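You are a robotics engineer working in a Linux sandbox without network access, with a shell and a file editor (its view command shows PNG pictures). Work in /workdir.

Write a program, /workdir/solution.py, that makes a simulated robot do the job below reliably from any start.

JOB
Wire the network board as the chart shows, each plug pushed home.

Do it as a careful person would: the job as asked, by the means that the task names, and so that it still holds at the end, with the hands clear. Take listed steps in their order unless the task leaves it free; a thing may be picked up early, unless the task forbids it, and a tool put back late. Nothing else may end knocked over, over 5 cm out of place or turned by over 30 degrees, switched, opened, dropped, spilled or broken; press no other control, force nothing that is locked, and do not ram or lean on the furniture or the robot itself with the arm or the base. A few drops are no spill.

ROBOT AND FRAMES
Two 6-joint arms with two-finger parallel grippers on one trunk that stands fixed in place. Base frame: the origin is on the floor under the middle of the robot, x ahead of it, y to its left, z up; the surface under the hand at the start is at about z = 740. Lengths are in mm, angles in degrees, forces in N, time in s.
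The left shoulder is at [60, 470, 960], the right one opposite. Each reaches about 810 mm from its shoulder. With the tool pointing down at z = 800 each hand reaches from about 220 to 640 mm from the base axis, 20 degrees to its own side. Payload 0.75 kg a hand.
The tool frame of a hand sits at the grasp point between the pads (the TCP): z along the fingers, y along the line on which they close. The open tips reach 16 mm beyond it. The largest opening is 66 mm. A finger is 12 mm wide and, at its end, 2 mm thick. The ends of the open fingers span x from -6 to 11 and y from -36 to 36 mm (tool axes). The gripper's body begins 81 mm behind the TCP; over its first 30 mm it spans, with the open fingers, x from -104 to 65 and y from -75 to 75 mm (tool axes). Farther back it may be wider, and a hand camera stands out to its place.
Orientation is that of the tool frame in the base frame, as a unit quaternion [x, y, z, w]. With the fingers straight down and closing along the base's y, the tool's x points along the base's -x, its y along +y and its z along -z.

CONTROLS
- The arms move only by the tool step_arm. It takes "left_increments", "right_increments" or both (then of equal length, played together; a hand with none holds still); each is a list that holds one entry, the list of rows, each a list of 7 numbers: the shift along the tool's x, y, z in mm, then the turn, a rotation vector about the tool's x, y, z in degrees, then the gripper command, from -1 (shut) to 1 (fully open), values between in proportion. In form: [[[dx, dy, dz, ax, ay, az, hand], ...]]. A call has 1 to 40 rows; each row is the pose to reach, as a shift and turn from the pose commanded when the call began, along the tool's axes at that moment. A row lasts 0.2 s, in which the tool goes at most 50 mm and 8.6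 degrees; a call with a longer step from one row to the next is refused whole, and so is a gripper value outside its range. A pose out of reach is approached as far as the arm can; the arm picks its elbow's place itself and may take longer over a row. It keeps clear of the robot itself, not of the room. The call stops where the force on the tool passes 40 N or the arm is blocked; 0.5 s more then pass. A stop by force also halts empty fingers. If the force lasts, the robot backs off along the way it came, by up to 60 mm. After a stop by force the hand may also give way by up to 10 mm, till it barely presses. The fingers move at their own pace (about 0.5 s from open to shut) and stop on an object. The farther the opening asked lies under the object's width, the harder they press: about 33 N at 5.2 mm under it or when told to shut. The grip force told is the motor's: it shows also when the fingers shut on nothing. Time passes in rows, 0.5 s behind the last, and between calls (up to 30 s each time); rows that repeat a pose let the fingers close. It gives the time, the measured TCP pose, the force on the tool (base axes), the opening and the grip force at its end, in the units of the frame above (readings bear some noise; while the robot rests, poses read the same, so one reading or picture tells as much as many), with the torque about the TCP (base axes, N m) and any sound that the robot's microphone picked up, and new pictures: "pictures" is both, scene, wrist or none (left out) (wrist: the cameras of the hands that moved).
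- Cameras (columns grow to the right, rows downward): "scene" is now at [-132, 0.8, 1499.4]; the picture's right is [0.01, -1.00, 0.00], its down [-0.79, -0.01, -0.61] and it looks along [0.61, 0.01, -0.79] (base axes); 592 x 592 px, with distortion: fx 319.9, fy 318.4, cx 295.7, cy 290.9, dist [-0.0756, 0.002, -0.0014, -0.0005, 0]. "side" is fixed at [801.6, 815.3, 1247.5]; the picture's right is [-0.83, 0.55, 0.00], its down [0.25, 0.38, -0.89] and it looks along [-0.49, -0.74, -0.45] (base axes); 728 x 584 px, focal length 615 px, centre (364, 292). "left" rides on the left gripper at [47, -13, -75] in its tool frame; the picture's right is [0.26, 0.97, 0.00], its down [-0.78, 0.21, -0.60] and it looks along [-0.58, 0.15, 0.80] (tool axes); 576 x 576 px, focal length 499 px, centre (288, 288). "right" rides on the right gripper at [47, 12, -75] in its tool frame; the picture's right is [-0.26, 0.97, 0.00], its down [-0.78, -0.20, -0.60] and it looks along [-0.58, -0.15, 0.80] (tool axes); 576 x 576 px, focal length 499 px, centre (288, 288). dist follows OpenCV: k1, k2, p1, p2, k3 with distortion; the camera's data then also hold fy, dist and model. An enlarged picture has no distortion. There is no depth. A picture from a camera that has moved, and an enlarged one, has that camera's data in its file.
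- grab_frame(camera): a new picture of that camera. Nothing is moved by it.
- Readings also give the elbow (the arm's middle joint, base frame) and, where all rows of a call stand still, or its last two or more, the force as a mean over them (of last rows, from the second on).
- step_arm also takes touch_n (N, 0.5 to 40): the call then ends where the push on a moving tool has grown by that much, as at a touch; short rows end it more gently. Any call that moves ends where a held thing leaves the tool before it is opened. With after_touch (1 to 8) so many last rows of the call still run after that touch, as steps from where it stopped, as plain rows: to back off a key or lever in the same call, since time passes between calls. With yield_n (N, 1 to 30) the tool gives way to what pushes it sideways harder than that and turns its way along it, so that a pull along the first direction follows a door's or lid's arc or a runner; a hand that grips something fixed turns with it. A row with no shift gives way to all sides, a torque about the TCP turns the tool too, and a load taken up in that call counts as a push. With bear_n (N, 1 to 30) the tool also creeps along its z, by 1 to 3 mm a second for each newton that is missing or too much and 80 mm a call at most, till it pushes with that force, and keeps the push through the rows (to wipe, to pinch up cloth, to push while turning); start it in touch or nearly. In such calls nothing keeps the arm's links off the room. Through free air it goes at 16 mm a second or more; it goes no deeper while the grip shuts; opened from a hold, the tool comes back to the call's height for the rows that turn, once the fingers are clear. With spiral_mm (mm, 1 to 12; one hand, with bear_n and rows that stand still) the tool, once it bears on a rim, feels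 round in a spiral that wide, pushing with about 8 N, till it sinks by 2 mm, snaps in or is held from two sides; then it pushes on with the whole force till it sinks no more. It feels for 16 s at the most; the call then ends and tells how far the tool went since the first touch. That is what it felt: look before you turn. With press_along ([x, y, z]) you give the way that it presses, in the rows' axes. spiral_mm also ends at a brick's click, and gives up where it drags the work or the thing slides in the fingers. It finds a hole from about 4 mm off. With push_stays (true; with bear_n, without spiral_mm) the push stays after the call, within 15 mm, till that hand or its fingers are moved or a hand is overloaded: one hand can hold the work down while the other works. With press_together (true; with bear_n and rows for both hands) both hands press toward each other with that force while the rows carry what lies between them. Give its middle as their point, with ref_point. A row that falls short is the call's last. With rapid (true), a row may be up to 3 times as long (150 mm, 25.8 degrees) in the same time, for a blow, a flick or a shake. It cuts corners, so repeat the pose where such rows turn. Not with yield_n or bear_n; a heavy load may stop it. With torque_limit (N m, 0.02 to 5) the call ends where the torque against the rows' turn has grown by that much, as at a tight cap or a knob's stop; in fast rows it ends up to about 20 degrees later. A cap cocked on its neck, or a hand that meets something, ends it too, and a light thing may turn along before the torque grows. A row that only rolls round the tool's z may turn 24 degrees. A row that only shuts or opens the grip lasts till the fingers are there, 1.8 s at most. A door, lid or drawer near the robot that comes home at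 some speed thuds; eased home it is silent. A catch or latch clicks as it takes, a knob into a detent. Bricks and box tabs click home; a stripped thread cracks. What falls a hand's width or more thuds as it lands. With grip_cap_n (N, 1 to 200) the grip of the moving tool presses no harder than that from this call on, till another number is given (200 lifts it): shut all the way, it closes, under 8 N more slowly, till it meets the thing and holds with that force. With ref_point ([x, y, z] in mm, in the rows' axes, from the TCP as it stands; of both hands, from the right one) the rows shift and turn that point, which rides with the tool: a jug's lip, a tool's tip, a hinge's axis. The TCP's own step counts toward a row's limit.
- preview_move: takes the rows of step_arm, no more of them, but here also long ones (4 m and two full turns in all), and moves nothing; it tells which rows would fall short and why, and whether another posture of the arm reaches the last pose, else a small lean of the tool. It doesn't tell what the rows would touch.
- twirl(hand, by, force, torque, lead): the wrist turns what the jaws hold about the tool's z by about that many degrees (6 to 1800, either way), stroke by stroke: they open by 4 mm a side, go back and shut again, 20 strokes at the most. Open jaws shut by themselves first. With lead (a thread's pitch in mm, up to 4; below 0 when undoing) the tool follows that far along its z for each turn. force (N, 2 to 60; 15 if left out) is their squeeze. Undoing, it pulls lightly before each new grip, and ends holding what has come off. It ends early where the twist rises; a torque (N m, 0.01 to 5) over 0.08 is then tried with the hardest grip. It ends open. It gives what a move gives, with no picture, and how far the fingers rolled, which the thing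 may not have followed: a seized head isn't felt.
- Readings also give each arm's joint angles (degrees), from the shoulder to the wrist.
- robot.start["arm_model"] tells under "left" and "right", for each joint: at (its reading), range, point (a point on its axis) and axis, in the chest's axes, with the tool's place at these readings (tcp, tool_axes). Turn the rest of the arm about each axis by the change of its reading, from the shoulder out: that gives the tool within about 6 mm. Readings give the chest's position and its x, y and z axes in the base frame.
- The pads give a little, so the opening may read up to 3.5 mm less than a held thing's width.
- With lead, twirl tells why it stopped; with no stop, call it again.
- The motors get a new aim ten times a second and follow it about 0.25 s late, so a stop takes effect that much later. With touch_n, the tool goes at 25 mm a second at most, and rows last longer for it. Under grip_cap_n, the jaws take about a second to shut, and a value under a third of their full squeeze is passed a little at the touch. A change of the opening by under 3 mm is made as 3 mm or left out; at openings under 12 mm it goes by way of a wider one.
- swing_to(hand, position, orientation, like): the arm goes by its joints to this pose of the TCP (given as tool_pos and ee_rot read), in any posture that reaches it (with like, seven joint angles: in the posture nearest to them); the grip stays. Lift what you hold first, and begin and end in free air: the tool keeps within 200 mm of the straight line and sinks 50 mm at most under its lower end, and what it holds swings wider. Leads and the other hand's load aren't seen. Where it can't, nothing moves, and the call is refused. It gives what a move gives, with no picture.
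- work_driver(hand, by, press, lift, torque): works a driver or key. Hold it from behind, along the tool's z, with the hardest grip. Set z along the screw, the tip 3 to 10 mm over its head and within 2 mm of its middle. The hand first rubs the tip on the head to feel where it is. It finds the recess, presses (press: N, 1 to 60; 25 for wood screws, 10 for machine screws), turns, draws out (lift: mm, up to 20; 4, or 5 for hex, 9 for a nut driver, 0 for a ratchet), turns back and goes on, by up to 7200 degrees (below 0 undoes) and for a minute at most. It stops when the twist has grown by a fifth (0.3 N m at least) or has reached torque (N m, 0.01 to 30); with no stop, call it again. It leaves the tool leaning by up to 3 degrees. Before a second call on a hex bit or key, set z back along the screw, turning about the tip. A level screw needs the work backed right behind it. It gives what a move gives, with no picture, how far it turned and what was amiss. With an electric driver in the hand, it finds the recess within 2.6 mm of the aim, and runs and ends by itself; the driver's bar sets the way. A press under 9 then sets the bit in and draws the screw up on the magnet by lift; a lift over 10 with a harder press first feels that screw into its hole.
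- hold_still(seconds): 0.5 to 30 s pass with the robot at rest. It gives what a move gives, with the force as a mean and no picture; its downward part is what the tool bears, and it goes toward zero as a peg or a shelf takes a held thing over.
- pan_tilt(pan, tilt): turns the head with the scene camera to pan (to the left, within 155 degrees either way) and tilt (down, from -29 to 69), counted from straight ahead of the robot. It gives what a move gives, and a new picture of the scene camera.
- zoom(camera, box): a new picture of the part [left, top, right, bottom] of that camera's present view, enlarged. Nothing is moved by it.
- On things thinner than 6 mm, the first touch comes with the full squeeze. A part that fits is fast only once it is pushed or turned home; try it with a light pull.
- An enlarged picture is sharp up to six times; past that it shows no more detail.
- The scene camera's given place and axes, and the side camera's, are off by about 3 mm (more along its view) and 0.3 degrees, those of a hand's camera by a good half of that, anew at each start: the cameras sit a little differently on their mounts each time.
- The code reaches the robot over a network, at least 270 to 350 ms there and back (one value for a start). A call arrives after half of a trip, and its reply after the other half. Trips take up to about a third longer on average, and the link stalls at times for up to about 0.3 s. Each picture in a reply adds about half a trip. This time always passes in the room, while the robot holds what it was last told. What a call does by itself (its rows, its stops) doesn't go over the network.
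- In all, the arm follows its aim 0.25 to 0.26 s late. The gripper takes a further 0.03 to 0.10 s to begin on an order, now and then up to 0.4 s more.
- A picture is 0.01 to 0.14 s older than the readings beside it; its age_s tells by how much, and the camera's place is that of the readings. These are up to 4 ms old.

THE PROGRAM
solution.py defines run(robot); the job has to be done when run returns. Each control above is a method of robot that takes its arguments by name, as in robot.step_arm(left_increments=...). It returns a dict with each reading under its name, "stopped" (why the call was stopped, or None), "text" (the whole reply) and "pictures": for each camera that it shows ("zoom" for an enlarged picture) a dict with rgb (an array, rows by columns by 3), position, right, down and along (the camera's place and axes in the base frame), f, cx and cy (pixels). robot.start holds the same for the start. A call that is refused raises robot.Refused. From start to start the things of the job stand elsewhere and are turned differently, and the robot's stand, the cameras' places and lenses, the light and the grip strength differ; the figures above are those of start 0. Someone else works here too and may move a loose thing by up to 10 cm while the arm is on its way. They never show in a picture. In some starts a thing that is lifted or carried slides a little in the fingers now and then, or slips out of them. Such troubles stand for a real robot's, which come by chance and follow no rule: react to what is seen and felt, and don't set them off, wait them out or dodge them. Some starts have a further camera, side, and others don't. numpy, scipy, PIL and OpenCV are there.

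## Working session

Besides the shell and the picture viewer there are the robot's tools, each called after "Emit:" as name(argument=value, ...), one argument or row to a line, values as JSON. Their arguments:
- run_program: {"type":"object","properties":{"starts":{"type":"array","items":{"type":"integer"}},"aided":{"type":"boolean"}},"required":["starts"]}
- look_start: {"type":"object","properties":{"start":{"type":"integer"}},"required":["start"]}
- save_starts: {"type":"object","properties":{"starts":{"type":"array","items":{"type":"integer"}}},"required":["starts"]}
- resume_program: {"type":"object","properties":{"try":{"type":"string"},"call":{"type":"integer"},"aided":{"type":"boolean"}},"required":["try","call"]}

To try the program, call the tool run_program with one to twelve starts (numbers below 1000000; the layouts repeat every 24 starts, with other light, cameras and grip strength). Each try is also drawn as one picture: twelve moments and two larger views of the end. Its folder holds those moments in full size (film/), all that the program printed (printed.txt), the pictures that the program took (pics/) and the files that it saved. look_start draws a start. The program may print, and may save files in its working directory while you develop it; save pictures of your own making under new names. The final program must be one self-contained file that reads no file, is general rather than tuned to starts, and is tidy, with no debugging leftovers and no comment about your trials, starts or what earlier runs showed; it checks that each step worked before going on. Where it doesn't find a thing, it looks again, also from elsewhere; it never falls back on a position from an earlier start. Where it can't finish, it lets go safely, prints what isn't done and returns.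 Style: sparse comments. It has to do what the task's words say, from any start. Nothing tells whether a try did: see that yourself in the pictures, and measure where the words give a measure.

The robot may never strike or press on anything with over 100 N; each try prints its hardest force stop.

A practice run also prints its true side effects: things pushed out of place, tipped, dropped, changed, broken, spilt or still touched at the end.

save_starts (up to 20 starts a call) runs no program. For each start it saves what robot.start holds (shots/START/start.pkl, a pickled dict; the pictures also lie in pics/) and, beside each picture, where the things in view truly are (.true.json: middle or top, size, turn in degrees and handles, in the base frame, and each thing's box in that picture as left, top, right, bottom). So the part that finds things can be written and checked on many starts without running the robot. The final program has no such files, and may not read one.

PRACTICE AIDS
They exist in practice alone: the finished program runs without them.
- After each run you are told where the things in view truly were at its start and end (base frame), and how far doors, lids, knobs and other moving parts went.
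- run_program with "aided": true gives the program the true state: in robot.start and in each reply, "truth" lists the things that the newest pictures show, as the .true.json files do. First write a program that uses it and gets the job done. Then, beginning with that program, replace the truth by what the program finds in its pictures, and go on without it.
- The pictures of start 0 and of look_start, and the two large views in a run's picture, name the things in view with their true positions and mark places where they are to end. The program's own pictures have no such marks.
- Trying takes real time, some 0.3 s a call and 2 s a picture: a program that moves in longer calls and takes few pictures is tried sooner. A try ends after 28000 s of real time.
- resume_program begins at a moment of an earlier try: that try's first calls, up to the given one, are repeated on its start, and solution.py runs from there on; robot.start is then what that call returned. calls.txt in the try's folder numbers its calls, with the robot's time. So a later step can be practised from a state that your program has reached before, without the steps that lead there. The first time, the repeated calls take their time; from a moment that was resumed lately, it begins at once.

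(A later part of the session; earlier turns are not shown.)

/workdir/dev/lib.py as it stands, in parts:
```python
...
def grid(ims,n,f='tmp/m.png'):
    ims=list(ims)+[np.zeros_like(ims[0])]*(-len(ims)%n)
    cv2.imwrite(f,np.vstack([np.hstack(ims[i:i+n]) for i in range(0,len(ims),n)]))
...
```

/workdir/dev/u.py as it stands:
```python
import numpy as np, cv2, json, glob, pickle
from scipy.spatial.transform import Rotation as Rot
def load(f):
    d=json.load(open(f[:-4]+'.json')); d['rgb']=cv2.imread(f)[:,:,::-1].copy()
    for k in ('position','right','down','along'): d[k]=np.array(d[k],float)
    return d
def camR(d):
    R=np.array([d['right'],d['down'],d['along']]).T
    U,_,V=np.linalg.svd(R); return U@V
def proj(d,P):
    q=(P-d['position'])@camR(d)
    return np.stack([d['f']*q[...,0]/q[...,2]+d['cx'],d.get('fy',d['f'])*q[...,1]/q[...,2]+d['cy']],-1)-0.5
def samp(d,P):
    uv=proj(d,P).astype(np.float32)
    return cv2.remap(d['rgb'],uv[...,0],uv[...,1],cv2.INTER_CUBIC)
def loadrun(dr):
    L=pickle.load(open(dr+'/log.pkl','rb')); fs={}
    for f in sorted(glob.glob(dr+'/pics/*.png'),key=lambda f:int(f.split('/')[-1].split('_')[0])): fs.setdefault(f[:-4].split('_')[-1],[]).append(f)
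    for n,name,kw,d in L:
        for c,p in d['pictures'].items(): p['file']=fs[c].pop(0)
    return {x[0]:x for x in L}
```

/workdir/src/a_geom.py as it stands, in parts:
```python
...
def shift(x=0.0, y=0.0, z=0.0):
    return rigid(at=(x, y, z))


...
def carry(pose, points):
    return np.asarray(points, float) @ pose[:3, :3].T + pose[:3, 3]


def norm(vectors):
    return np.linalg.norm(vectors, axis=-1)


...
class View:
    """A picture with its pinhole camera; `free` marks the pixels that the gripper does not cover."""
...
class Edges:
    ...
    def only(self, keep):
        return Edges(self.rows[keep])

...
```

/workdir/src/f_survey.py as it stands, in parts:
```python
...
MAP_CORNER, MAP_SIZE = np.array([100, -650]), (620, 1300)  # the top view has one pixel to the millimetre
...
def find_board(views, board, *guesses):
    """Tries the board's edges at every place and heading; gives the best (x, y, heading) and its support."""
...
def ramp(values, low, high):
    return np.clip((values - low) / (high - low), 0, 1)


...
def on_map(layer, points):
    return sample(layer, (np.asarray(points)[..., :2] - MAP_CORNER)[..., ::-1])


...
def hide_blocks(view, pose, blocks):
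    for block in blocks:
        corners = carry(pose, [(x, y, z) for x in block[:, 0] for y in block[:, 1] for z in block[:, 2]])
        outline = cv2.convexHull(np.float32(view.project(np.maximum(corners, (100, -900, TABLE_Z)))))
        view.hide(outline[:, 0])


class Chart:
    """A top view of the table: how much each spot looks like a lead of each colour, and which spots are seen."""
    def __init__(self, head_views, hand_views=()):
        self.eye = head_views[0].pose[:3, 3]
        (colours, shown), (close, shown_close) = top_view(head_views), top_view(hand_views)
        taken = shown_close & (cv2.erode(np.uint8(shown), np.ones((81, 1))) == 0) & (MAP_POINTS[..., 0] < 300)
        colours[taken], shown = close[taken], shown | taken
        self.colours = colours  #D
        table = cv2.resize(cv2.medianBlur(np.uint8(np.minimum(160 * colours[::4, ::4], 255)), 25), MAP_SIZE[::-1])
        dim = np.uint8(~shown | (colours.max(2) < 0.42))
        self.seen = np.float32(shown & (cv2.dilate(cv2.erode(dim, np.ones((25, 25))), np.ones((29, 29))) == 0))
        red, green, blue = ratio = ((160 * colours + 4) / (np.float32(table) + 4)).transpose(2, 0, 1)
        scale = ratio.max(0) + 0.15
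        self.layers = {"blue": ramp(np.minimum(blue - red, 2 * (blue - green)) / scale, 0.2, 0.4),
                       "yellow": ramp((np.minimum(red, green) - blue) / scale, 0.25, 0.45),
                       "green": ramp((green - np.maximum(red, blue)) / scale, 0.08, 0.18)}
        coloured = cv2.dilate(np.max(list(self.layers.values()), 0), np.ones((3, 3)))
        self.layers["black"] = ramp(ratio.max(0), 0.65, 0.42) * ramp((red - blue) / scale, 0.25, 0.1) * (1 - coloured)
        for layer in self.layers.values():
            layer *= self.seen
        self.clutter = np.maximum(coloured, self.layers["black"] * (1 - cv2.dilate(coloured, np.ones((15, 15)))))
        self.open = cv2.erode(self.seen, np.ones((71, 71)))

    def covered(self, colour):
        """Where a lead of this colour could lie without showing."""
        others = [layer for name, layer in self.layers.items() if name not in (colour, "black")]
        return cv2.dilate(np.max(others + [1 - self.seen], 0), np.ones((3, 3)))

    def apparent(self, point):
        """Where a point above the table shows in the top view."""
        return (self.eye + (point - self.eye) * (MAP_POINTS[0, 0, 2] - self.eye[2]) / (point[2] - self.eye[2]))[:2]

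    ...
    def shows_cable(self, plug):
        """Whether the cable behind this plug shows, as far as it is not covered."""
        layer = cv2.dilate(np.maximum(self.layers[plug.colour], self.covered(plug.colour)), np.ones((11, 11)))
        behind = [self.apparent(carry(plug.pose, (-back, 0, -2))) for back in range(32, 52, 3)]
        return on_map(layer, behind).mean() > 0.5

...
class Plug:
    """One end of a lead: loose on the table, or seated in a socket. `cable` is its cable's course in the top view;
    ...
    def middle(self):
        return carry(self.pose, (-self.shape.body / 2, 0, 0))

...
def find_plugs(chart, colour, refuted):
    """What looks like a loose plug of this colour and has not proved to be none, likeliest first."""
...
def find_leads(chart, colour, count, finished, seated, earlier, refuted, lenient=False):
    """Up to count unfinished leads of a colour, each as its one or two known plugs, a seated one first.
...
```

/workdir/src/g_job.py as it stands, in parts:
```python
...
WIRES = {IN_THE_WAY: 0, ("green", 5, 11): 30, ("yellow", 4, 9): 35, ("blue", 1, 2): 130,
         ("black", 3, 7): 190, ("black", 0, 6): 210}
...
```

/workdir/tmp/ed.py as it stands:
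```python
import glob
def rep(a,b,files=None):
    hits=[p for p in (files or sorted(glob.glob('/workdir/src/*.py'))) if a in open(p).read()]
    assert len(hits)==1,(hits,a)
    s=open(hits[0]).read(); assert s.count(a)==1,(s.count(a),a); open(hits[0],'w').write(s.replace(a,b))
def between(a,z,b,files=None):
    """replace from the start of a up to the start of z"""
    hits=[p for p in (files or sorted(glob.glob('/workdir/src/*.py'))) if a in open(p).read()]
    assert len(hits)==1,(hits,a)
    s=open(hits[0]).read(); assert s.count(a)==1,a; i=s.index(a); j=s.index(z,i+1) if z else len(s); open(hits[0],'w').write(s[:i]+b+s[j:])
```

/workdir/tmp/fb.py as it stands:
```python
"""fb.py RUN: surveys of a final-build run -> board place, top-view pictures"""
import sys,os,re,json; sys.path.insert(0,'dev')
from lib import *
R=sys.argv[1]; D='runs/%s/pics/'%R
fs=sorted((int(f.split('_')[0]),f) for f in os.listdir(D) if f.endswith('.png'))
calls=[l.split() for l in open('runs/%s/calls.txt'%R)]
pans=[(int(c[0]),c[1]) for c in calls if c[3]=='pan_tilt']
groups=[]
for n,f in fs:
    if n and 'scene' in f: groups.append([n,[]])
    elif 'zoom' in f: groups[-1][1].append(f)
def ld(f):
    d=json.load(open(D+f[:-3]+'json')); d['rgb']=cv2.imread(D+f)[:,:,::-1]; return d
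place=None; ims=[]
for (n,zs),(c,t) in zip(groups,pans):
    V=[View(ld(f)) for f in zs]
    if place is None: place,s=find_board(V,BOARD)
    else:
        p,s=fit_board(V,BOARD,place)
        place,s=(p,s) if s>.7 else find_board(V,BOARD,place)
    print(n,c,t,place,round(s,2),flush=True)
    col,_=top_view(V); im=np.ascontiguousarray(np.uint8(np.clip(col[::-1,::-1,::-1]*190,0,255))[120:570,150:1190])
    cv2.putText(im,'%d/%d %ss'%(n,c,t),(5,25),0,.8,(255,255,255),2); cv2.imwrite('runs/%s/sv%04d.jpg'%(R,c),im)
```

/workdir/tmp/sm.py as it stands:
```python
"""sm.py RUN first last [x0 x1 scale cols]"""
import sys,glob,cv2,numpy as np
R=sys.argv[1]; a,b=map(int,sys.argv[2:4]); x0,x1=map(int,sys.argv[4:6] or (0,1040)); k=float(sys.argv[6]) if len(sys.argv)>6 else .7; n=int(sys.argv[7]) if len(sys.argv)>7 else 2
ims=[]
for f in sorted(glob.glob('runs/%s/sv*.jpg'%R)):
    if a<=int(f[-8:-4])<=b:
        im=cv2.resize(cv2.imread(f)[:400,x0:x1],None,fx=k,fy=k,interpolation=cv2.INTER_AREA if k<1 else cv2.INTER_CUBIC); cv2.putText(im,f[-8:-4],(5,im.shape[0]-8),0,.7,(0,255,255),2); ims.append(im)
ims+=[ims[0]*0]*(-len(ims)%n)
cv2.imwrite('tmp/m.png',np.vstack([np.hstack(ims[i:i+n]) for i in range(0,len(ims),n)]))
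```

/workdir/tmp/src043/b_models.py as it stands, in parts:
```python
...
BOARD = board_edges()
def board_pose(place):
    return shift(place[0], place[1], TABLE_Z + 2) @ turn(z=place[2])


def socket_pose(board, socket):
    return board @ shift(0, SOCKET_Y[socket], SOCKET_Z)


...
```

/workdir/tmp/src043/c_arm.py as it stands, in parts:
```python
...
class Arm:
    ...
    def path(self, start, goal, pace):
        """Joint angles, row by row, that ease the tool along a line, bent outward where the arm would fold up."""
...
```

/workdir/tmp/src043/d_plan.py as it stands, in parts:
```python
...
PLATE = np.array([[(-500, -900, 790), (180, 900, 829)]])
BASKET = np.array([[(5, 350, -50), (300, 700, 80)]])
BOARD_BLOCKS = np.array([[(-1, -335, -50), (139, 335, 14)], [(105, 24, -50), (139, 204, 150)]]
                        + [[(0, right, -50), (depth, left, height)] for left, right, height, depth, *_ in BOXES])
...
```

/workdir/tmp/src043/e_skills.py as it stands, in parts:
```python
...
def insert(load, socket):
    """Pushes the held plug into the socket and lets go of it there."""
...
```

```bash
cd /workdir && for s in 271 274 279; do cat runs/043_start$s/printed.txt | head -20; grep -n -i -B3 -A2 "stop" runs/043_start$s/calls.txt | cut -c1-200 | head -30; done; head -5 runs/043_start279/calls.txt
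```

```text
trying again: the plug is not where it was seen
trying again: the plug is not where it was seen
trying again: the plug does not lie as it was seen
trying again: the plug does not lie as it was seen
trying again: the cable offers no free place to grip
trying again: the plug is not where it was seen
trying again: the plug does not lie as it was seen
trying again: the cable offers no free place to grip
trying again: the plug does not lie as it was seen
trying again: the plug does not lie as it was seen
trying again: the plug is not where it was seen
trying again: the plug is not where it was seen
trying again: the cable offers no free place to grip
trying again: the plug is not where it was seen
trying again: the plug does not lie as it was seen
trying again: the lead has caught on something
trying again: stopped in row 1 (right hand): the force on the tool passed its limit at 40 N (the readings are from after the stop); the commanded pose is now the measured one
12 of 12 plugs are home
trying again: stopped in row 1 (left hand): the force on the tool passed its limit at 40 N (the readings are from after the stop); the commanded pose is now the measured one
trying again: the lead has caught on something
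12 of 12 plugs are home
trying again: stopped in row 1 (right hand): the force on the tool passed its limit at 49 N (the readings are from after the stop); the commanded pose is now the measured one
12 of 12 plugs are home
1 3.0 s step_arm
2 8.7 s step_arm
3 10.1 s pan_tilt
4 10.6 s zoom
5 11.1 s zoom
```

```bash
cd /workdir && for s in 265 271 276; do ls runs/043_start$s | grep sv | tr '\n' ' '; echo; done; cat runs/043_start265/printed.txt | sort | uniq -c;  cat runs/043_start276/printed.txt | sort | uniq -c; python tmp/fb.py 043_start271 | tail -45
```

```text
      1 12 of 12 plugs are home
      9 trying again: the cable offers no free place to grip
      2 trying again: the fingers missed the cable
      1 trying again: the lead has caught on something
      1 trying again: the plug does not lie as it was seen
      1 12 of 12 plugs are home
      1 trying again: a pose was out of reach
      1 trying again: the cable offers no free place to grip
      7 trying again: the fingers missed the cable
      5 trying again: the lead has caught on something
      5 trying again: the plug does not lie as it was seen
4 3 9.9 [506.42 -73.54   1.28] 0.7
68 53 139.2 [506.43 -73.54   1.28] 0.7
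122 99 249.0 [506.45 -73.52   1.29] 0.7
180 152 342.6 [506.44 -73.55   1.28] 0.71
231 199 432.8 [506.44 -73.54   1.28] 0.69
334 296 620.4 [506.45 -73.77   1.29] 0.63
391 350 743.0 [506.6  -73.84   1.3 ] 0.61
490 445 940.1 [506.64 -72.93   1.29] 0.57
536 490 1023.1 [506.63 -72.52   1.3 ] 0.56
595 547 1149.7 [506.6  -72.92   1.28] 0.56
693 643 1344.6 [506.68 -72.53   1.3 ] 0.54
789 737 1541.0 [506.65 -72.53   1.32] 0.54
843 790 1661.4 [506.71 -72.8    1.28] 0.5
906 852 1780.0 [506.74 -72.64   1.28] 0.49
962 907 1895.0 [506.68 -72.71   1.3 ] 0.48
1010 955 1968.5 [506.74 -73.21   1.31] 0.49
1061 1006 2072.8 [506.64 -72.82   1.32] 0.5
1117 1062 2181.5 [506.73 -73.3    1.28] 0.49
1125 1070 2206.8 [506.51 -72.85   1.34] 0.5
1135 1080 2238.9 [506.55 -73.01   1.35] 0.51
1144 1089 2266.6 [514.85 -73.7    1.44] 0.5
1154 1099 2299.0 [515.1  -73.74   1.34] 0.47
1159 1104 2305.5 [515.13 -73.76   1.34] 0.48
1167 1112 2333.0 [515.15 -73.76   1.34] 0.48
1176 1121 2361.1 [515.2  -73.76   1.35] 0.48
1181 1126 2367.3 [515.14 -73.82   1.37] 0.46
1194 1139 2409.2 [514.68 -73.24   1.33] 0.44
1206 1151 2450.3 [515.18 -73.7    1.35] 0.49
1216 1161 2483.5 [515.1  -73.75   1.34] 0.48
1225 1170 2512.8 [515.15 -73.75   1.34] 0.48
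1235 1180 2544.9 [514.64 -73.72   1.49] 0.49
1243 1188 2571.1 [515.17 -73.76   1.37] 0.47
1248 1193 2577.8 [515.19 -73.82   1.37] 0.49
1256 1201 2605.1 [515.19 -73.83   1.37] 0.48
1265 1210 2633.5 [515.21 -73.74   1.36] 0.49
1270 1215 2639.8 [515.79 -74.54   1.29] 0.43
1301 1246 2716.4 [507.98 -71.99   0.03] 0.47
```

```bash
cd /workdir; python tmp/sm.py 043_start271 1006 1121 300 1040 0.9 2
```

```text
(no output)
```

View /workdir/tmp/m.png

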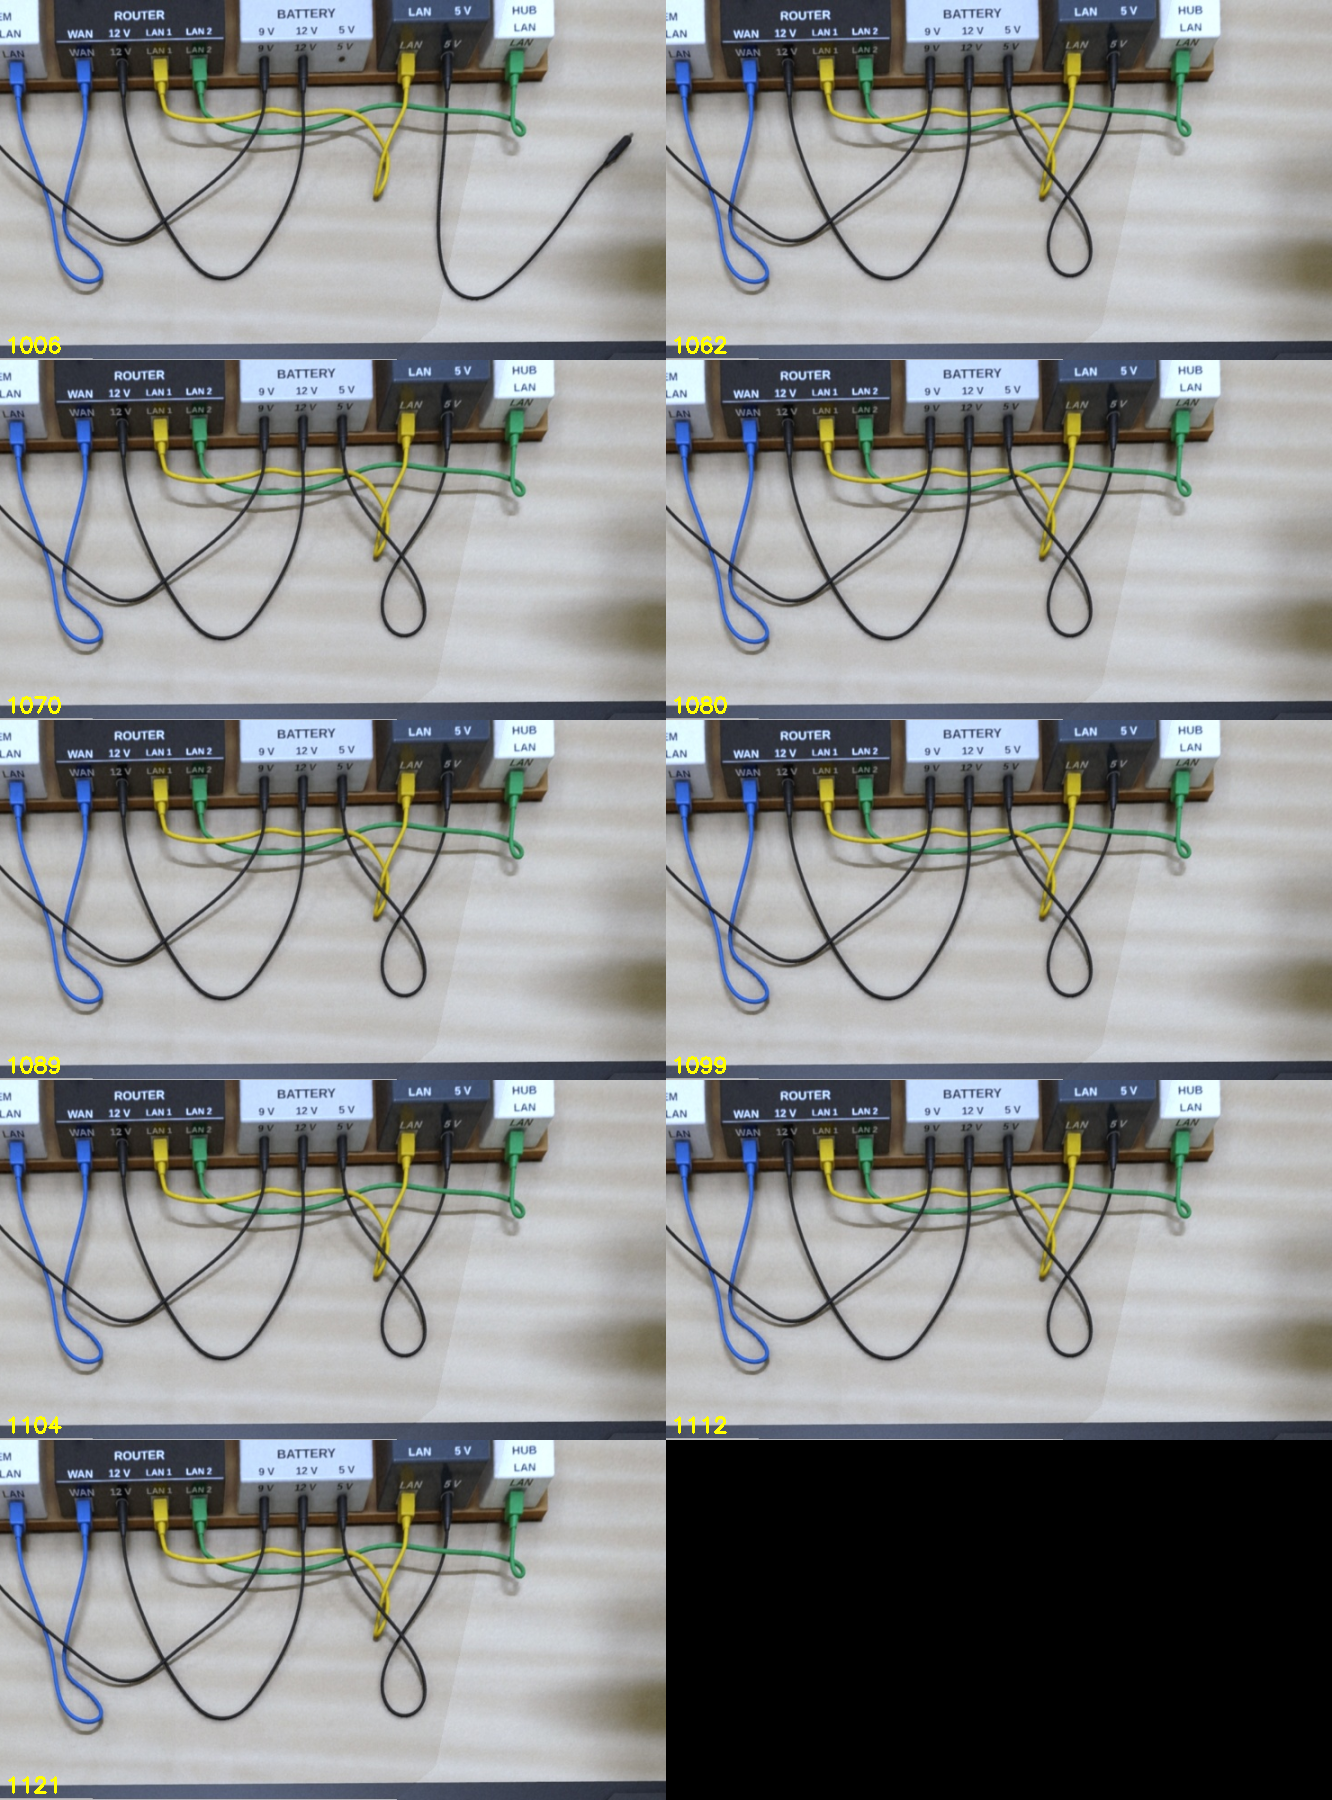

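```bash
cd /workdir; cat > tmp/sc.py <<'EOF'
import sys,os,json; sys.path.insert(0,'dev')
from lib import *
R=sys.argv[1]; a,b=map(int,sys.argv[2:4]); D='runs/%s/pics/'%R
fs=sorted((int(f.split('_')[0]),f) for f in os.listdir(D) if f.endswith('.png'))
pans=[int(l.split()[0]) for l in open('runs/%s/calls.txt'%R) if 'pan_tilt' in l]; groups=[]
for n,f in fs:
    if n and 'scene' in f: groups.append([])
    elif 'zoom' in f: groups[-1].append(f)
def ld(f):
    d=json.load(open(D+f[:-3]+'json')); d['rgb']=cv2.imread(D+f)[:,:,::-1]; return View(d)
place=None; edges=BOARD.only(~np.isin(BOARD.part,range(12)))
for c,zs in zip(pans,groups):
    if not a<=c<=b: continue
    V=[ld(f) for f in zs]; place,s=find_board(V,edges,*([] if place is None else [place])); B=board_pose(place)
    for v in V:
        for pose,blocks in ((shift(5),PLATE),(B,BOARD_BLOCKS),(B@shift(25),BASKET)): hide_blocks(v,pose,blocks)
    C=Chart(V); out={}
    for colour,*ss in WIRES:
        for k in ss:
            plug=Plug(colour,socket_pose(B,k),socket=k)
            layer = cv2.dilate(np.maximum(C.layers[colour], C.covered(colour)), np.ones((11, 11)))
            out[k]=on_map(layer,[C.apparent(carry(plug.pose, (-back, 0, -2))) for back in range(32, 52, 3)]).mean()
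    print(c,place,round(s,2),np.array([out[k] for k in range(12)]),flush=True)
EOF
python tmp/sc.py 043_start271 1006 1100; python tmp/sc.py 043_start271 1200 1300;  sed -n '1040,1090p' runs/043_start271/calls.txt | tr '\n' ';'; echo; cat tmp/rp32.txt | grep DIFF | cut -c1-110
```

```text
1006 [505.82 -77.63   1.55] 0.75 [1.   1.   1.   1.   1.   1.   1.   0.9  0.71 0.91 0.56 0.37]
1062 [505.77 -77.63   1.54] 0.74 [1.   1.   1.   1.   1.   1.   0.99 0.89 1.   0.99 0.53 0.35]
1070 [505.79 -77.65   1.55] 0.74 [1.   1.   1.   1.   1.   1.   1.   0.89 1.   0.99 0.54 0.36]
1080 [505.81 -77.65   1.55] 0.75 [1.   1.   1.   1.   1.   1.   0.99 0.88 1.   0.98 0.53 0.36]
1089 [505.79 -77.62   1.55] 0.74 [1.   1.   1.   1.   1.   1.   1.   0.9  1.   0.99 0.52 0.35]
1099 [505.77 -77.64   1.53] 0.74 [1.   1.   1.   1.   1.   1.   0.99 0.89 1.   0.91 0.51 0.34]
1201 [505.87 -77.59   1.55] 0.75 [1.   1.   1.   1.   1.   1.   0.99 0.92 1.   0.84 0.53 0.38]
1210 [505.9  -77.56   1.56] 0.74 [1.   1.   1.   1.   1.   1.   0.99 0.89 1.   0.92 0.57 0.38]
1215 [506.91 -78.5    1.56] 0.79 [1.   1.   1.   1.   1.   1.   1.   0.86 1.   0.88 0.52 0.33]
1246 [498.8  -75.72   0.25] 0.75 [1.   1.   1.   1.   1.   1.   1.   0.99 1.   0.94 0.81 0.49]
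1040 2142.2 s step_arm;1041 2146.6 s step_arm;1042 2148.6 s step_arm;1043 2150.1 s step_arm;1044 2151.7 s step_arm;1045 2154.3 s step_arm;1046 2156.0 s step_arm;1047 2157.6 s step_arm;1048 2159.8 s step_arm;1049 2164.9 s step_arm;1050 2166.4 s step_arm;1051 2167.7 s step_arm;1052 2169.3 s step_arm;1053 2170.6 s step_arm;1054 2171.8 s step_arm;1055 2173.0 s step_arm;1056 2174.1 s step_arm;1057 2175.1 s step_arm;1058 2176.3 s step_arm;1059 2177.6 s step_arm;1060 2178.8 s step_arm;1061 2180.2 s step_arm;1062 2181.5 s pan_tilt;1063 2182.0 s zoom;1064 2182.5 s zoom;1065 2182.9 s zoom;1066 2183.4 s zoom;1067 2194.3 s step_arm;1068 2198.6 s step_arm;1069 2205.5 s step_arm;1070 2206.8 s pan_tilt;1071 2207.3 s zoom;1072 2207.7 s zoom;1073 2208.2 s zoom;1074 2208.7 s zoom;1075 2221.1 s step_arm;1076 2223.3 s step_arm;1077 2227.6 s step_arm;1078 2236.4 s step_arm;1079 2237.6 s step_arm;1080 2238.9 s pan_tilt;1081 2239.4 s zoom;1082 2239.9 s zoom;1083 2240.4 s zoom;1084 2240.9 s zoom;1085 2251.5 s step_arm;1086 2255.7 s step_arm;1087 2259.2 s step_arm;1088 2265.3 s step_arm;1089 2266.6 s pan_tilt;1090 2267.1 s zoom;
218 407 DIFF c-4 t70 313,-150 354,-151 | c13 t70 #10 439,-489 | c15 t0 264,-170 
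218 474 DIFF c-3 t70 314,-151 355,-152 | c16 t70 #10 441,-491 | c15 t0 264,-170 
218 661 DIFF c-2 t70 314,-151 355,-155 | c18 t70 #10 438,-489 | c38 t20 263,-171 106,-410 
218 1293 DIFF c27 t70 #10 448,-484 | c30 t0 #6 
224 1129 DIFF c10 t70 #10 436,-478 | c19 t0 #6 
229 887 DIFF c17 t70 #10 441,-490 | c30 t0 #6 
230 59 DIFF c-7 t30 273,-128 312,-118 | c0 t30 424,-484 421,-40 | c27 t20 351,-121 367,-189 
```

```bash
cd /workdir && ps aux | grep -E "tmp/r[pq].py" | head -3; tail -2 tmp/rp32.txt | cut -c1-150; tail -1 tmp/rq32.txt; cat > tmp/sc2.py <<'EOF'
import sys,os,json; sys.path.insert(0,'dev')
from lib import *
for f in sorted(os.listdir('tmp/ends')):
    d,B=pickle.load(open('tmp/ends/'+f,'rb')); C=Chart.__new__(Chart); C.__dict__=d; row=[]
    for w in (11,19):
        L={c:cv2.dilate(np.maximum(C.layers[c], C.covered(c)), np.ones((w, w))) for c in C.layers}
        for dy in (0,-4,4):
            out={k:on_map(L[colour],[C.apparent(carry(socket_pose(B,k), (-back, dy, -2))) for back in range(32, 52, 3)]).mean() for colour,*ss in WIRES for k in ss}
            k=min(out,key=out.get); row.append('%2d:%.2f'%(k,out[k]))
    print(f[:-4],*row)
EOF
python tmp/sc2.py
```

```text
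230 59 DIFF c-7 t30 273,-128 312,-118 | c0 t30 424,-484 421,-40 | c27 t20 351,-121 367,-189 
      was bla c-8 273,-128,100 312,-118,95 | bla c8 424,-484,-64 421,-40,70 | bla c27 351,-121,70
277 598 c16 t70 #10 448,-497 | c0 t70 319,-150 363,-150 | c17 t0 272,-183
034_start218  5:1.00  8:1.00  5:0.75  8:1.00  8:1.00  8:1.00
034_start221  8:1.00  8:1.00  4:0.99  8:1.00  8:1.00  8:1.00
034_start222  8:1.00 11:0.40  0:0.96  8:1.00  8:1.00  8:1.00
034_start224  8:1.00  8:1.00 11:0.91  8:1.00  8:1.00  8:1.00
034_start225  8:1.00  6:0.98  4:0.78  8:1.00  8:1.00  8:1.00
034_start229  8:1.00  9:0.99  1:0.85  8:1.00  8:1.00  8:1.00
034_start230  8:1.00 10:1.00  1:0.91  8:1.00  8:1.00  8:1.00
034_start232  8:1.00  8:1.00  4:0.98  8:1.00  8:1.00  8:1.00
034_start235  8:1.00 10:1.00  0:0.75  8:1.00  8:1.00  8:1.00
034_start236  8:1.00  8:1.00  5:0.94  8:1.00  8:1.00  8:1.00
034_start237  8:1.00  8:1.00  9:0.88  8:1.00  8:1.00  8:1.00
034_start239  8:1.00 11:0.89  4:1.00  8:1.00  8:1.00  8:1.00
035_start240  8:1.00 10:0.64  1:0.56  8:1.00  8:1.00  8:1.00
035_start241  8:1.00 10:0.83  0:1.00  8:1.00  8:1.00  8:1.00
035_start243 11:0.99 11:0.32  1:0.75  8:1.00 11:0.99  8:1.00
035_start244  8:1.00  8:1.00 11:0.95  8:1.00  8:1.00  8:1.00
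035_start247  8:1.00  8:1.00  4:0.97  8:1.00  8:1.00  8:1.00
035_start250  8:1.00 10:1.00  0:0.88  8:1.00  8:1.00  8:1.00
035_start251  8:1.00  9:0.90  8:1.00  8:1.00  8:1.00  8:1.00
035_start252  8:0.29  8:0.29  8:0.29  8:0.49  8:0.43  8:0.54
035_start255  8:1.00  8:1.00  8:1.00  8:1.00  8:1.00  8:1.00
035_start257  8:1.00  8:1.00  4:0.95  8:1.00  8:1.00  8:1.00
035_start258  8:1.00  1:0.58  8:1.00  8:1.00  8:1.00  8:1.00
035_start262  8:1.00  2:0.85  8:1.00  8:1.00  8:1.00  8:1.00
036_start266  8:1.00  8:1.00  4:0.98  8:1.00  8:1.00  8:1.00
036_start269  8:1.00  1:0.98 11:0.96  8:1.00  8:1.00  8:1.00
036_start270 11:0.99 11:0.73  4:0.99  8:1.00  8:1.00  8:1.00
036_start272  8:1.00  8:1.00  4:0.96  8:1.00  8:1.00  8:1.00
036_start273  8:1.00  8:1.00  5:0.96  8:1.00  8:1.00  8:1.00
036_start277  8:1.00  8:1.00  4:0.94  8:1.00  8:1.00  8:1.00
036_start278  8:1.00  8:1.00  4:0.98  8:1.00  8:1.00  8:1.00
036_start280  8:1.00  2:1.00  4:0.96  8:1.00  8:1.00  8:1.00
036_start283  8:1.00  9:1.00 11:0.53  8:1.00  8:1.00  8:1.00
036_start284  8:1.00  8:1.00  5:0.99  8:1.00  8:1.00  8:1.00
036_start285  8:1.00  0:0.99 11:0.82  8:1.00  8:1.00  8:1.00
036_start287  8:1.00  8:1.00  8:0.94  8:1.00  8:1.00  8:1.00
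043_start264  8:1.00  6:0.98  4:1.00  8:1.00  8:1.00  8:1.00
043_start265  8:1.00  9:0.45  1:0.77  8:1.00  8:1.00  8:1.00
043_start267  8:1.00 11:0.83  8:1.00  8:1.00  8:1.00  8:1.00
043_start268  8:1.00  0:0.95  8:1.00  8:1.00  8:1.00  8:1.00
043_start271  8:1.00 10:0.73  0:0.85  8:1.00  8:1.00  8:1.00
043_start274  8:1.00  0:0.83  4:0.97  8:1.00  8:1.00  8:1.00
043_start275  8:1.00  9:0.91  8:1.00  8:1.00  8:1.00  8:1.00
043_start276  8:1.00 11:0.99  1:0.77  8:1.00  8:1.00  8:1.00
043_start279  8:1.00 11:0.80  0:0.80  8:1.00  8:1.00  8:1.00
043_start281  8:1.00  8:1.00  4:0.97  8:1.00  8:1.00  8:1.00
043_start282  8:1.00  9:0.75  8:1.00  8:1.00  8:1.00  8:1.00
043_start286  8:1.00  6:0.98  4:1.00  8:1.00  8:1.00  8:1.00
```

```bash
cd /workdir && cat > tmp/p33.py <<'EOF'
from ed import *
rep("self.covered(plug.colour)), np.ones((11, 11)))","self.covered(plug.colour)), np.ones((19, 19)))")
rep("return on_map(layer, behind).mean() > 0.5","return on_map(layer, behind).mean() > 0.7")
EOF
PYTHONPATH=tmp python tmp/p33.py; sed -i 's/p,s) if s>.7 else find_board(V,BOARD,place)/p,s)/' tmp/fb.py; export OMP_NUM_THREADS=1; python tmp/fb.py 043_start265 | awk '{printf "%s/%s ",$2,$3}'; echo; python tmp/fb.py 043_start276 | awk '{printf "%s/%s ",$2,$3}'; cat runs/043_start265/printed.txt runs/043_start276/printed.txt
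```

```text
3/10.7 58/147.0 108/265.4 207/471.2 307/675.7 357/765.5 448/950.1 453/965.5 466/1016.7 471/1031.4 484/1082.3 489/1096.7 502/1148.0 507/1162.9 512/1178.0 517/1193.2 522/1208.4 527/1223.5 621/1422.4 678/1548.7 763/1714.5 805/1793.6 828/1843.7 869/1921.7 885/1966.2 901/2012.0 906/2025.9 995/2210.1 1053/2331.9 1109/2419.1 1159/2532.9 1220/2650.9 1225/2658.4 1283/2773.8 1336/2884.7 1414/3030.0 
3/9.1 54/141.7 104/269.3 109/285.8 215/530.8 310/727.4 355/813.5 414/943.4 454/1023.5 511/1151.2 607/1351.3 655/1467.6 707/1583.0 760/1669.7 811/1779.6 816/1788.1 881/1950.6 886/1958.5 903/2021.5 948/2102.0 986/2167.6 999/2202.4 1008/2230.4 1013/2238.2 1026/2282.6 1051/2352.9 1056/2361.0 1069/2405.7 1078/2433.3 1091/2467.9 1104/2502.2 1117/2536.7 1156/2606.0 1195/2674.7 1234/2744.1 1275/2815.3 1288/2848.5 1297/2877.7 1310/2911.3 1324/2954.9 1337/2990.0 1356/3037.8 1361/3045.9 1374/3090.2 1386/3133.9 1445/3262.4 1505/3387.9 1565/3511.3 trying again: the cable offers no free place to grip
trying again: the cable offers no free place to grip
trying again: the cable offers no free place to grip
trying again: the cable offers no free place to grip
trying again: the cable offers no free place to grip
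trying again: the cable offers no free place to grip
trying again: the cable offers no free place to grip
trying again: the cable offers no free place to grip
trying again: the lead has caught on something
trying again: the plug does not lie as it was seen
trying again: the fingers missed the cable
trying again: the fingers missed the cable
trying again: the cable offers no free place to grip
12 of 12 plugs are home
trying again: a pose was out of reach
trying again: the lead has caught on something
trying again: the fingers missed the cable
trying again: the plug does not lie as it was seen
trying again: the plug does not lie as it was seen
trying again: the cable offers no free place to grip
trying again: the plug does not lie as it was seen
trying again: the fingers missed the cable
trying again: the fingers missed the cable
trying again: the fingers missed the cable
trying again: the lead has caught on something
trying again: the lead has caught on something
trying again: the lead has caught on something
trying again: the lead has caught on something
trying again: the fingers missed the cable
trying again: the plug does not lie as it was seen
trying again: the fingers missed the cable
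trying again: the plug does not lie as it was seen
trying again: the fingers missed the cable
12 of 12 plugs are home
```

```bash
cd /workdir && python - <<'EOF'
import cv2,numpy as np
def m(R,ns,x0,x1,f,k=.75,n=3):
    ims=[]
    for c in ns:
        im=cv2.resize(cv2.imread('runs/%s/sv%04d.jpg'%(R,c))[:420,x0:x1],None,fx=k,fy=k,interpolation=cv2.INTER_AREA); cv2.putText(im,R[-3:]+' %d'%c,(5,im.shape[0]-8),0,.6,(0,255,255),2); ims.append(im)
    return ims
ims=m('043_start265',(357,448,527,621,805,828),130,900,0)+m('043_start276',(948,999,1117,1234,1337,1386),130,900,0)
cv2.imwrite('tmp/m.png',np.vstack([np.hstack(ims[i:i+3]) for i in range(0,12,3)]))
EOF
```

```text
(no output)
```

View /workdir/tmp/m.png

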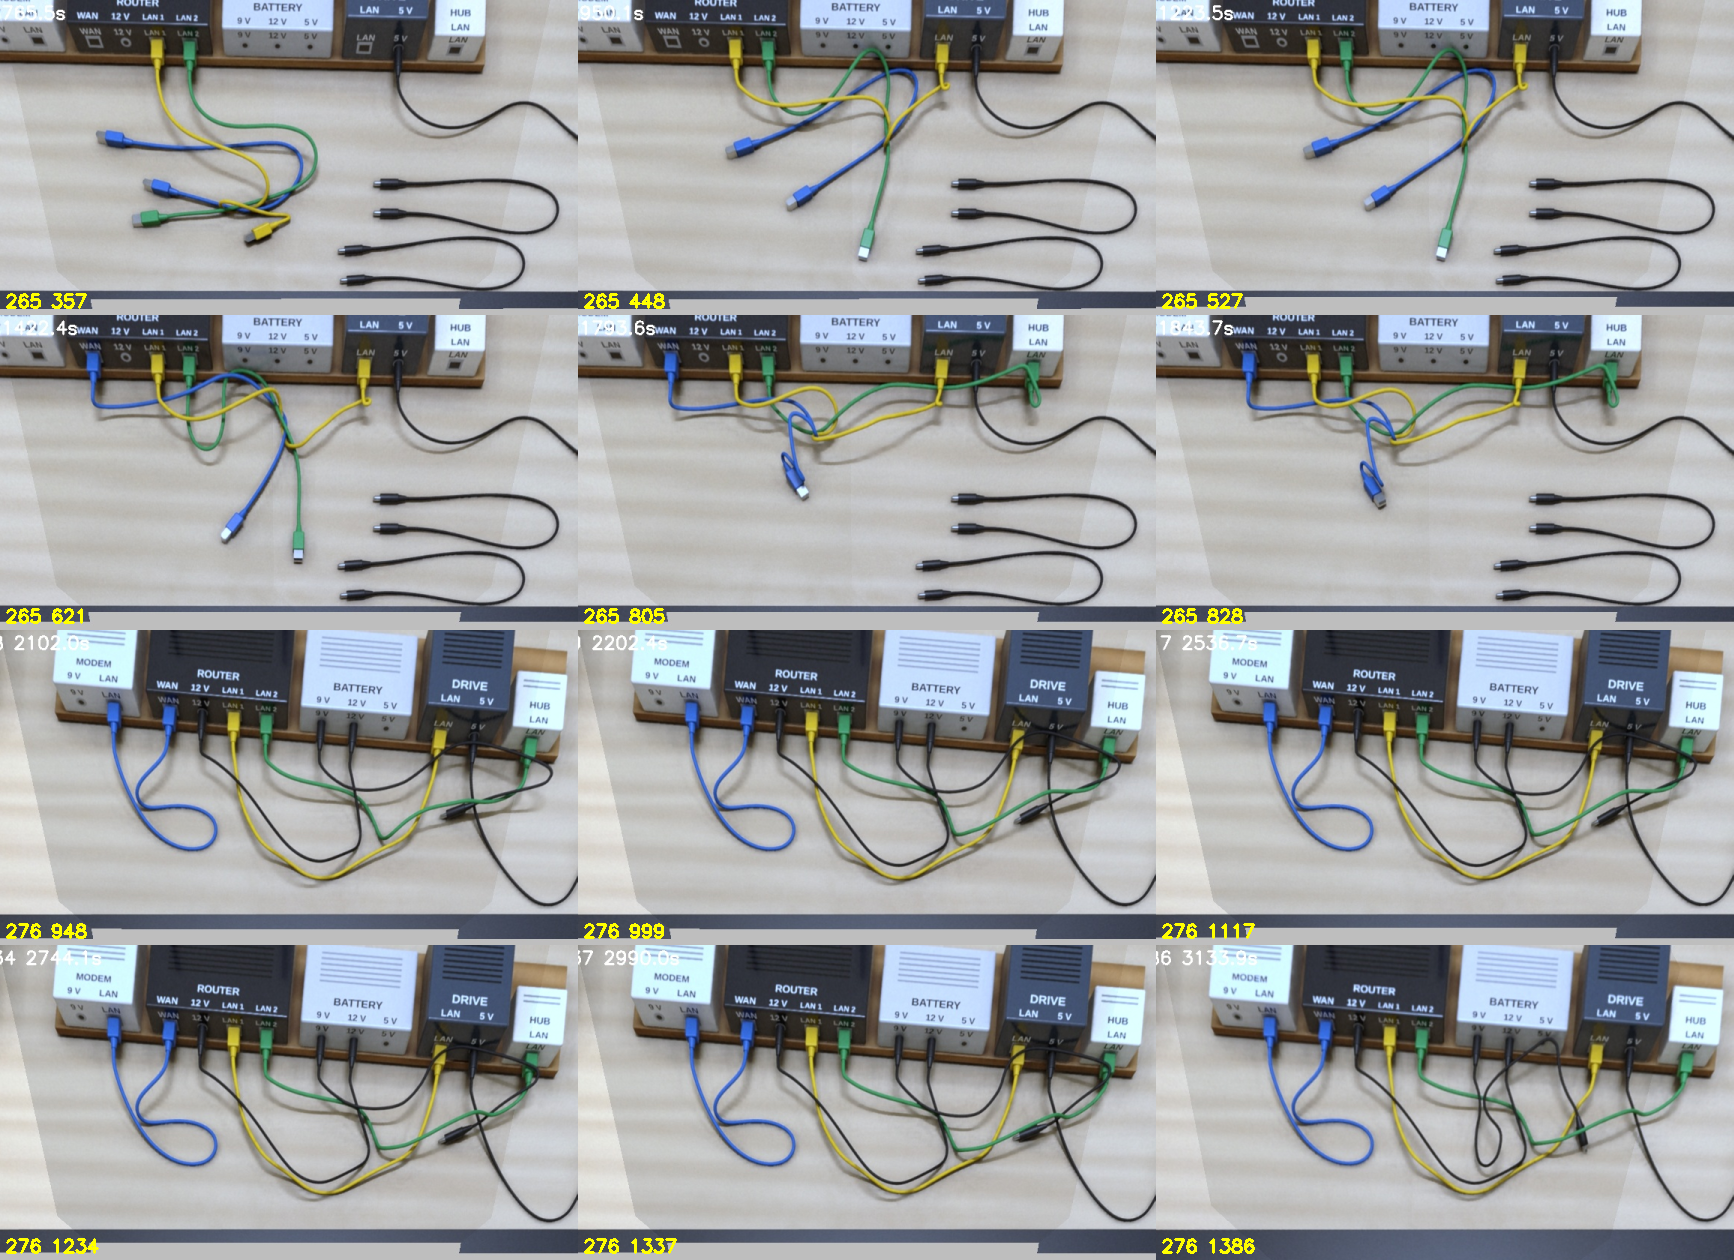

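```bash
cd /workdir && export OMP_NUM_THREADS=1; cat > tmp/g1.py <<'EOF'
import sys,os,json; sys.path.insert(0,'dev')
from lib import *
R=sys.argv[1]; want=list(map(int,sys.argv[3:])); col=sys.argv[2]; D='runs/%s/pics/'%R
fs=sorted((int(f.split('_')[0]),f) for f in os.listdir(D) if f.endswith('.png'))
pans=[int(l.split()[0]) for l in open('runs/%s/calls.txt'%R) if 'pan_tilt' in l]; groups=[]
for n,f in fs:
    if n and 'scene' in f: groups.append([])
    elif 'zoom' in f: groups[-1].append(f)
def ld(f):
    d=json.load(open(D+f[:-3]+'json')); d['rgb']=cv2.imread(D+f)[:,:,::-1]; return View(d)
ims=[]
for c,zs in zip(pans,groups):
    if c not in want: continue
    V=[ld(f) for f in zs]; place,s=find_board(V,BOARD); B=board_pose(place)
    for v in V:
        for pose,blocks in ((shift(5),PLATE),(B,BOARD_BLOCKS),(B@shift(25),BASKET)): hide_blocks(v,pose,blocks)
    C=Chart(V); ps=find_plugs(C,col,[])
    print(c,place,[(p.middle[:2].round().tolist(),round(p.yaw),round(p.likeness,2)) for p in ps])
    L=find_leads(C,col,1,[],[Plug(col,socket_pose(B,5),socket=5)],[],[]); print([[(p.middle[:2].round().tolist(),len(p.cable)) for p in l] for l in L],L[0][0].cost)
    im=np.ascontiguousarray(np.uint8(np.clip(C.colours[:,:,::-1]*190,0,255)))
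    for q in L[0][0].cable: cv2.circle(im,tuple(int(v) for v in (q-MAP_CORNER)[::-1]),1,(0,0,255),-1)
    ims+=[cv2.resize(x[120:450,550:850][::-1,::-1],None,fx=1.5,fy=1.5) for x in (im,np.uint8(np.dstack([C.layers[col]*255]*3)))]
grid(ims,4)
EOF
python tmp/g1.py 043_start265 green 448 621
```

```text
448 [514.31  57.96  -1.33] []
[[([504.0, 111.0], 54)]] 22.41724103813533
621 [514.44  58.13  -1.35] [([300.0, -29.0], 180, np.float64(0.75))]
[[([504.0, 111.0], 56), ([300.0, -29.0], 56)]] 24.075332778359012
```

View /workdir/tmp/m.png

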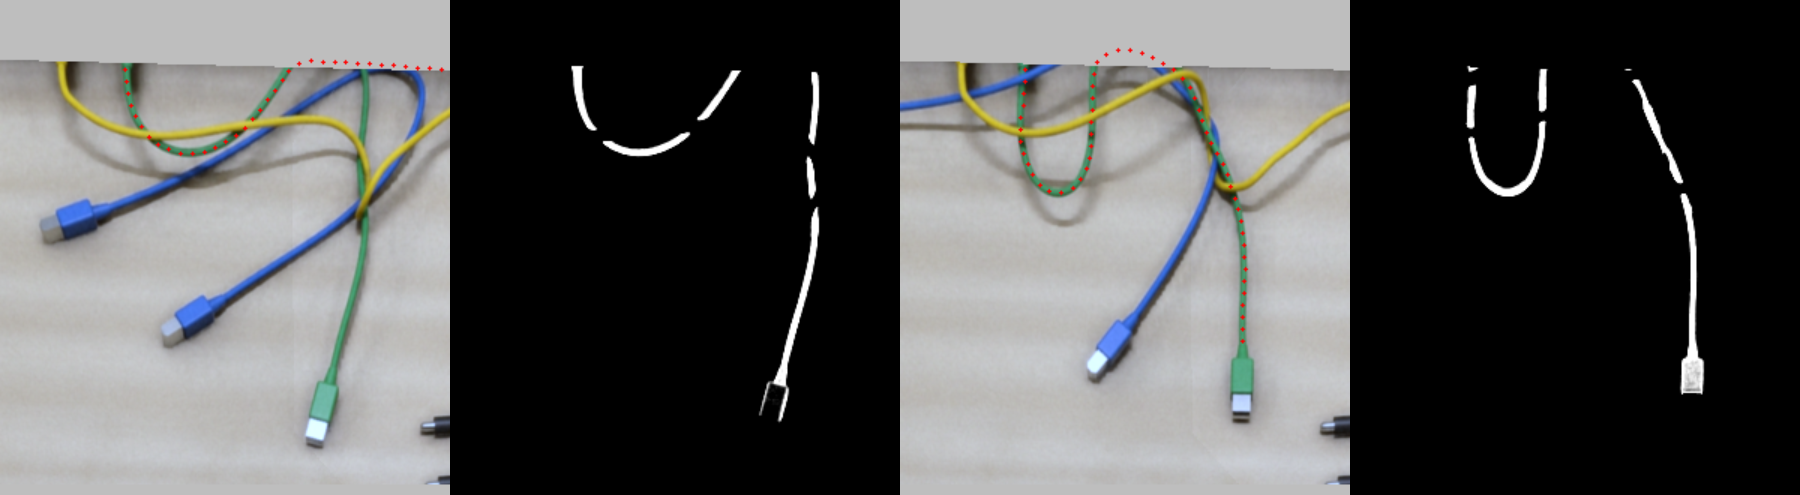

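```bash
cd /workdir && export OMP_NUM_THREADS=1; cat >> tmp/g1.py <<'EOF'
EOF
sed -e 's/^grid(ims,4)//' tmp/g1.py > tmp/g2.py; cat >> tmp/g2.py <<'EOF'
def ratios(colours):
    table = cv2.resize(cv2.medianBlur(np.uint8(np.minimum(160 * colours[::4, ::4], 255)), 25), MAP_SIZE[::-1])
    return (160 * colours + 4) / (np.float32(table) + 4)
r=ratios(C.colours); r_,g_,b_=r.transpose(2,0,1); s=r.max(2)+.15
m=np.argwhere((g_-r_)/s>.15); m=m[norm(m+MAP_CORNER-(283,-15))<16]; print(len(m),np.percentile(r[m[:,0],m[:,1]],[10,50,90],axis=0))
for f in sorted(os.listdir('tmp/ends'))[::4]:
    d,B=pickle.load(open('tmp/ends/'+f,'rb')); r=ratios(d['colours']); s=r.max(2)+.15; row=[]
    for c in ('green','blue','yellow'):
        m=cv2.erode(np.uint8(d['layers'][c]>.9),np.ones((3,3)))>0; row.append(np.median(r[m],0))
    print(f,*row)
EOF
python tmp/g2.py 043_start265 green 448
```

```text
448 [514.31  57.96  -1.33] []
[[([504.0, 111.0], 54)]] 22.41724103813533
430 [[0.4  0.72 0.55]
 [0.6  0.97 0.88]
 [0.62 0.99 0.91]]
034_start218.pkl [0.38 0.8  0.58] [0.34 0.61 1.18] [1.06 0.99 0.32]
034_start225.pkl [0.36 0.81 0.58] [0.33 0.61 1.21] [1.11 1.04 0.33]
034_start235.pkl [0.35 0.8  0.54] [0.31 0.6  1.19] [1.16 1.09 0.32]
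035_start240.pkl [0.34 0.76 0.52] [0.31 0.59 1.18] [1.05 0.98 0.29]
035_start247.pkl [0.35 0.82 0.57] [0.31 0.61 1.22] [1.16 1.09 0.32]
035_start255.pkl [0.34 0.79 0.55] [0.31 0.59 1.16] [1.14 1.07 0.34]
036_start266.pkl [0.37 0.82 0.58] [0.31 0.6  1.19] [1.15 1.08 0.3 ]
036_start273.pkl [0.36 0.84 0.59] [0.31 0.61 1.21] [1.11 1.04 0.31]
036_start283.pkl [0.35 0.79 0.54] [0.32 0.6  1.17] [1.11 1.04 0.3 ]
043_start264.pkl [0.37 0.8  0.58] [0.32 0.59 1.16] [1.08 1.02 0.33]
043_start271.pkl [0.38 0.84 0.59] [0.32 0.61 1.2 ] [1.16 1.09 0.32]
043_start279.pkl [0.36 0.81 0.55] [0.33 0.61 1.18] [1.1  1.03 0.3 ]
```

```bash
cd /workdir && export OMP_NUM_THREADS=1; cat > tmp/p34.py <<'EOF'
from ed import *
rep('''        scale = ratio.max(0) + 0.15
''','''        scale = ratio.max(0) + 0.15
        green_in_glare = np.minimum(green - red - 0.15, green - blue + 0.12)
''')
rep('''ramp((green - np.maximum(red, blue)) / scale, 0.08, 0.18)}''','''ramp(np.maximum(green - np.maximum(red, blue), green_in_glare) / scale, 0.08, 0.18)}''')
EOF
PYTHONPATH=tmp python tmp/p34.py; python tmp/g1.py 043_start265 green 448 621; grep DIFF tmp/rp32.txt | cut -c1-110 | tail -n +7; tail -1 tmp/rq32.txt
```

```text
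448 [514.31  57.96  -1.33] [([283.0, -17.0], 165, np.float64(0.8))]
[[([504.0, 111.0], 54), ([283.0, -17.0], 54)]] 20.569431396898025
621 [514.44  58.13  -1.35] [([300.0, -29.0], 180, np.float64(0.78))]
[[([504.0, 111.0], 56), ([300.0, -29.0], 56)]] 22.821061763930857
230 59 DIFF c-7 t30 273,-128 312,-118 | c0 t30 424,-484 421,-40 | c27 t20 351,-121 367,-189 
232 887 DIFF c12 t70 #10 445,-483 | c21 t0 #6 
235 553 DIFF c1 t70 250,-157 290,-161 | c0 t35 324,-145 360,-165 | c21 t70 #10 458,-495 
235 649 DIFF c1 t70 250,-157 290,-161 | c0 t45 324,-146 360,-166 | c21 t70 #10 457,-495 
235 699 DIFF c0 t70 250,-157 290,-162 | c0 t55 324,-145 361,-162 | c23 t70 #10 459,-496 
235 755 DIFF c19 t35 #7 235,-138 | c29 t70 #10 458,-495 | c5 t65 324,-146 361,-162 
235 805 DIFF c16 t45 #7 284,153 | c0 t70 324,-146 361,-163 | c20 t70 #10 458,-495 
235 860 DIFF c25 t70 #10 458,-495 | c4 t70 323,-144 360,-166 
235 927 DIFF c93 t20 #10 326,-143 
235 968 DIFF c58 t30 #10 324,-142 | c66 t0 #6 369,-118 
235 1140 DIFF c37 t40 #10 301,64 
235 1149 DIFF c38 t50 #10 301,65 
278 1092 c18 t65 #10 399,-408
```

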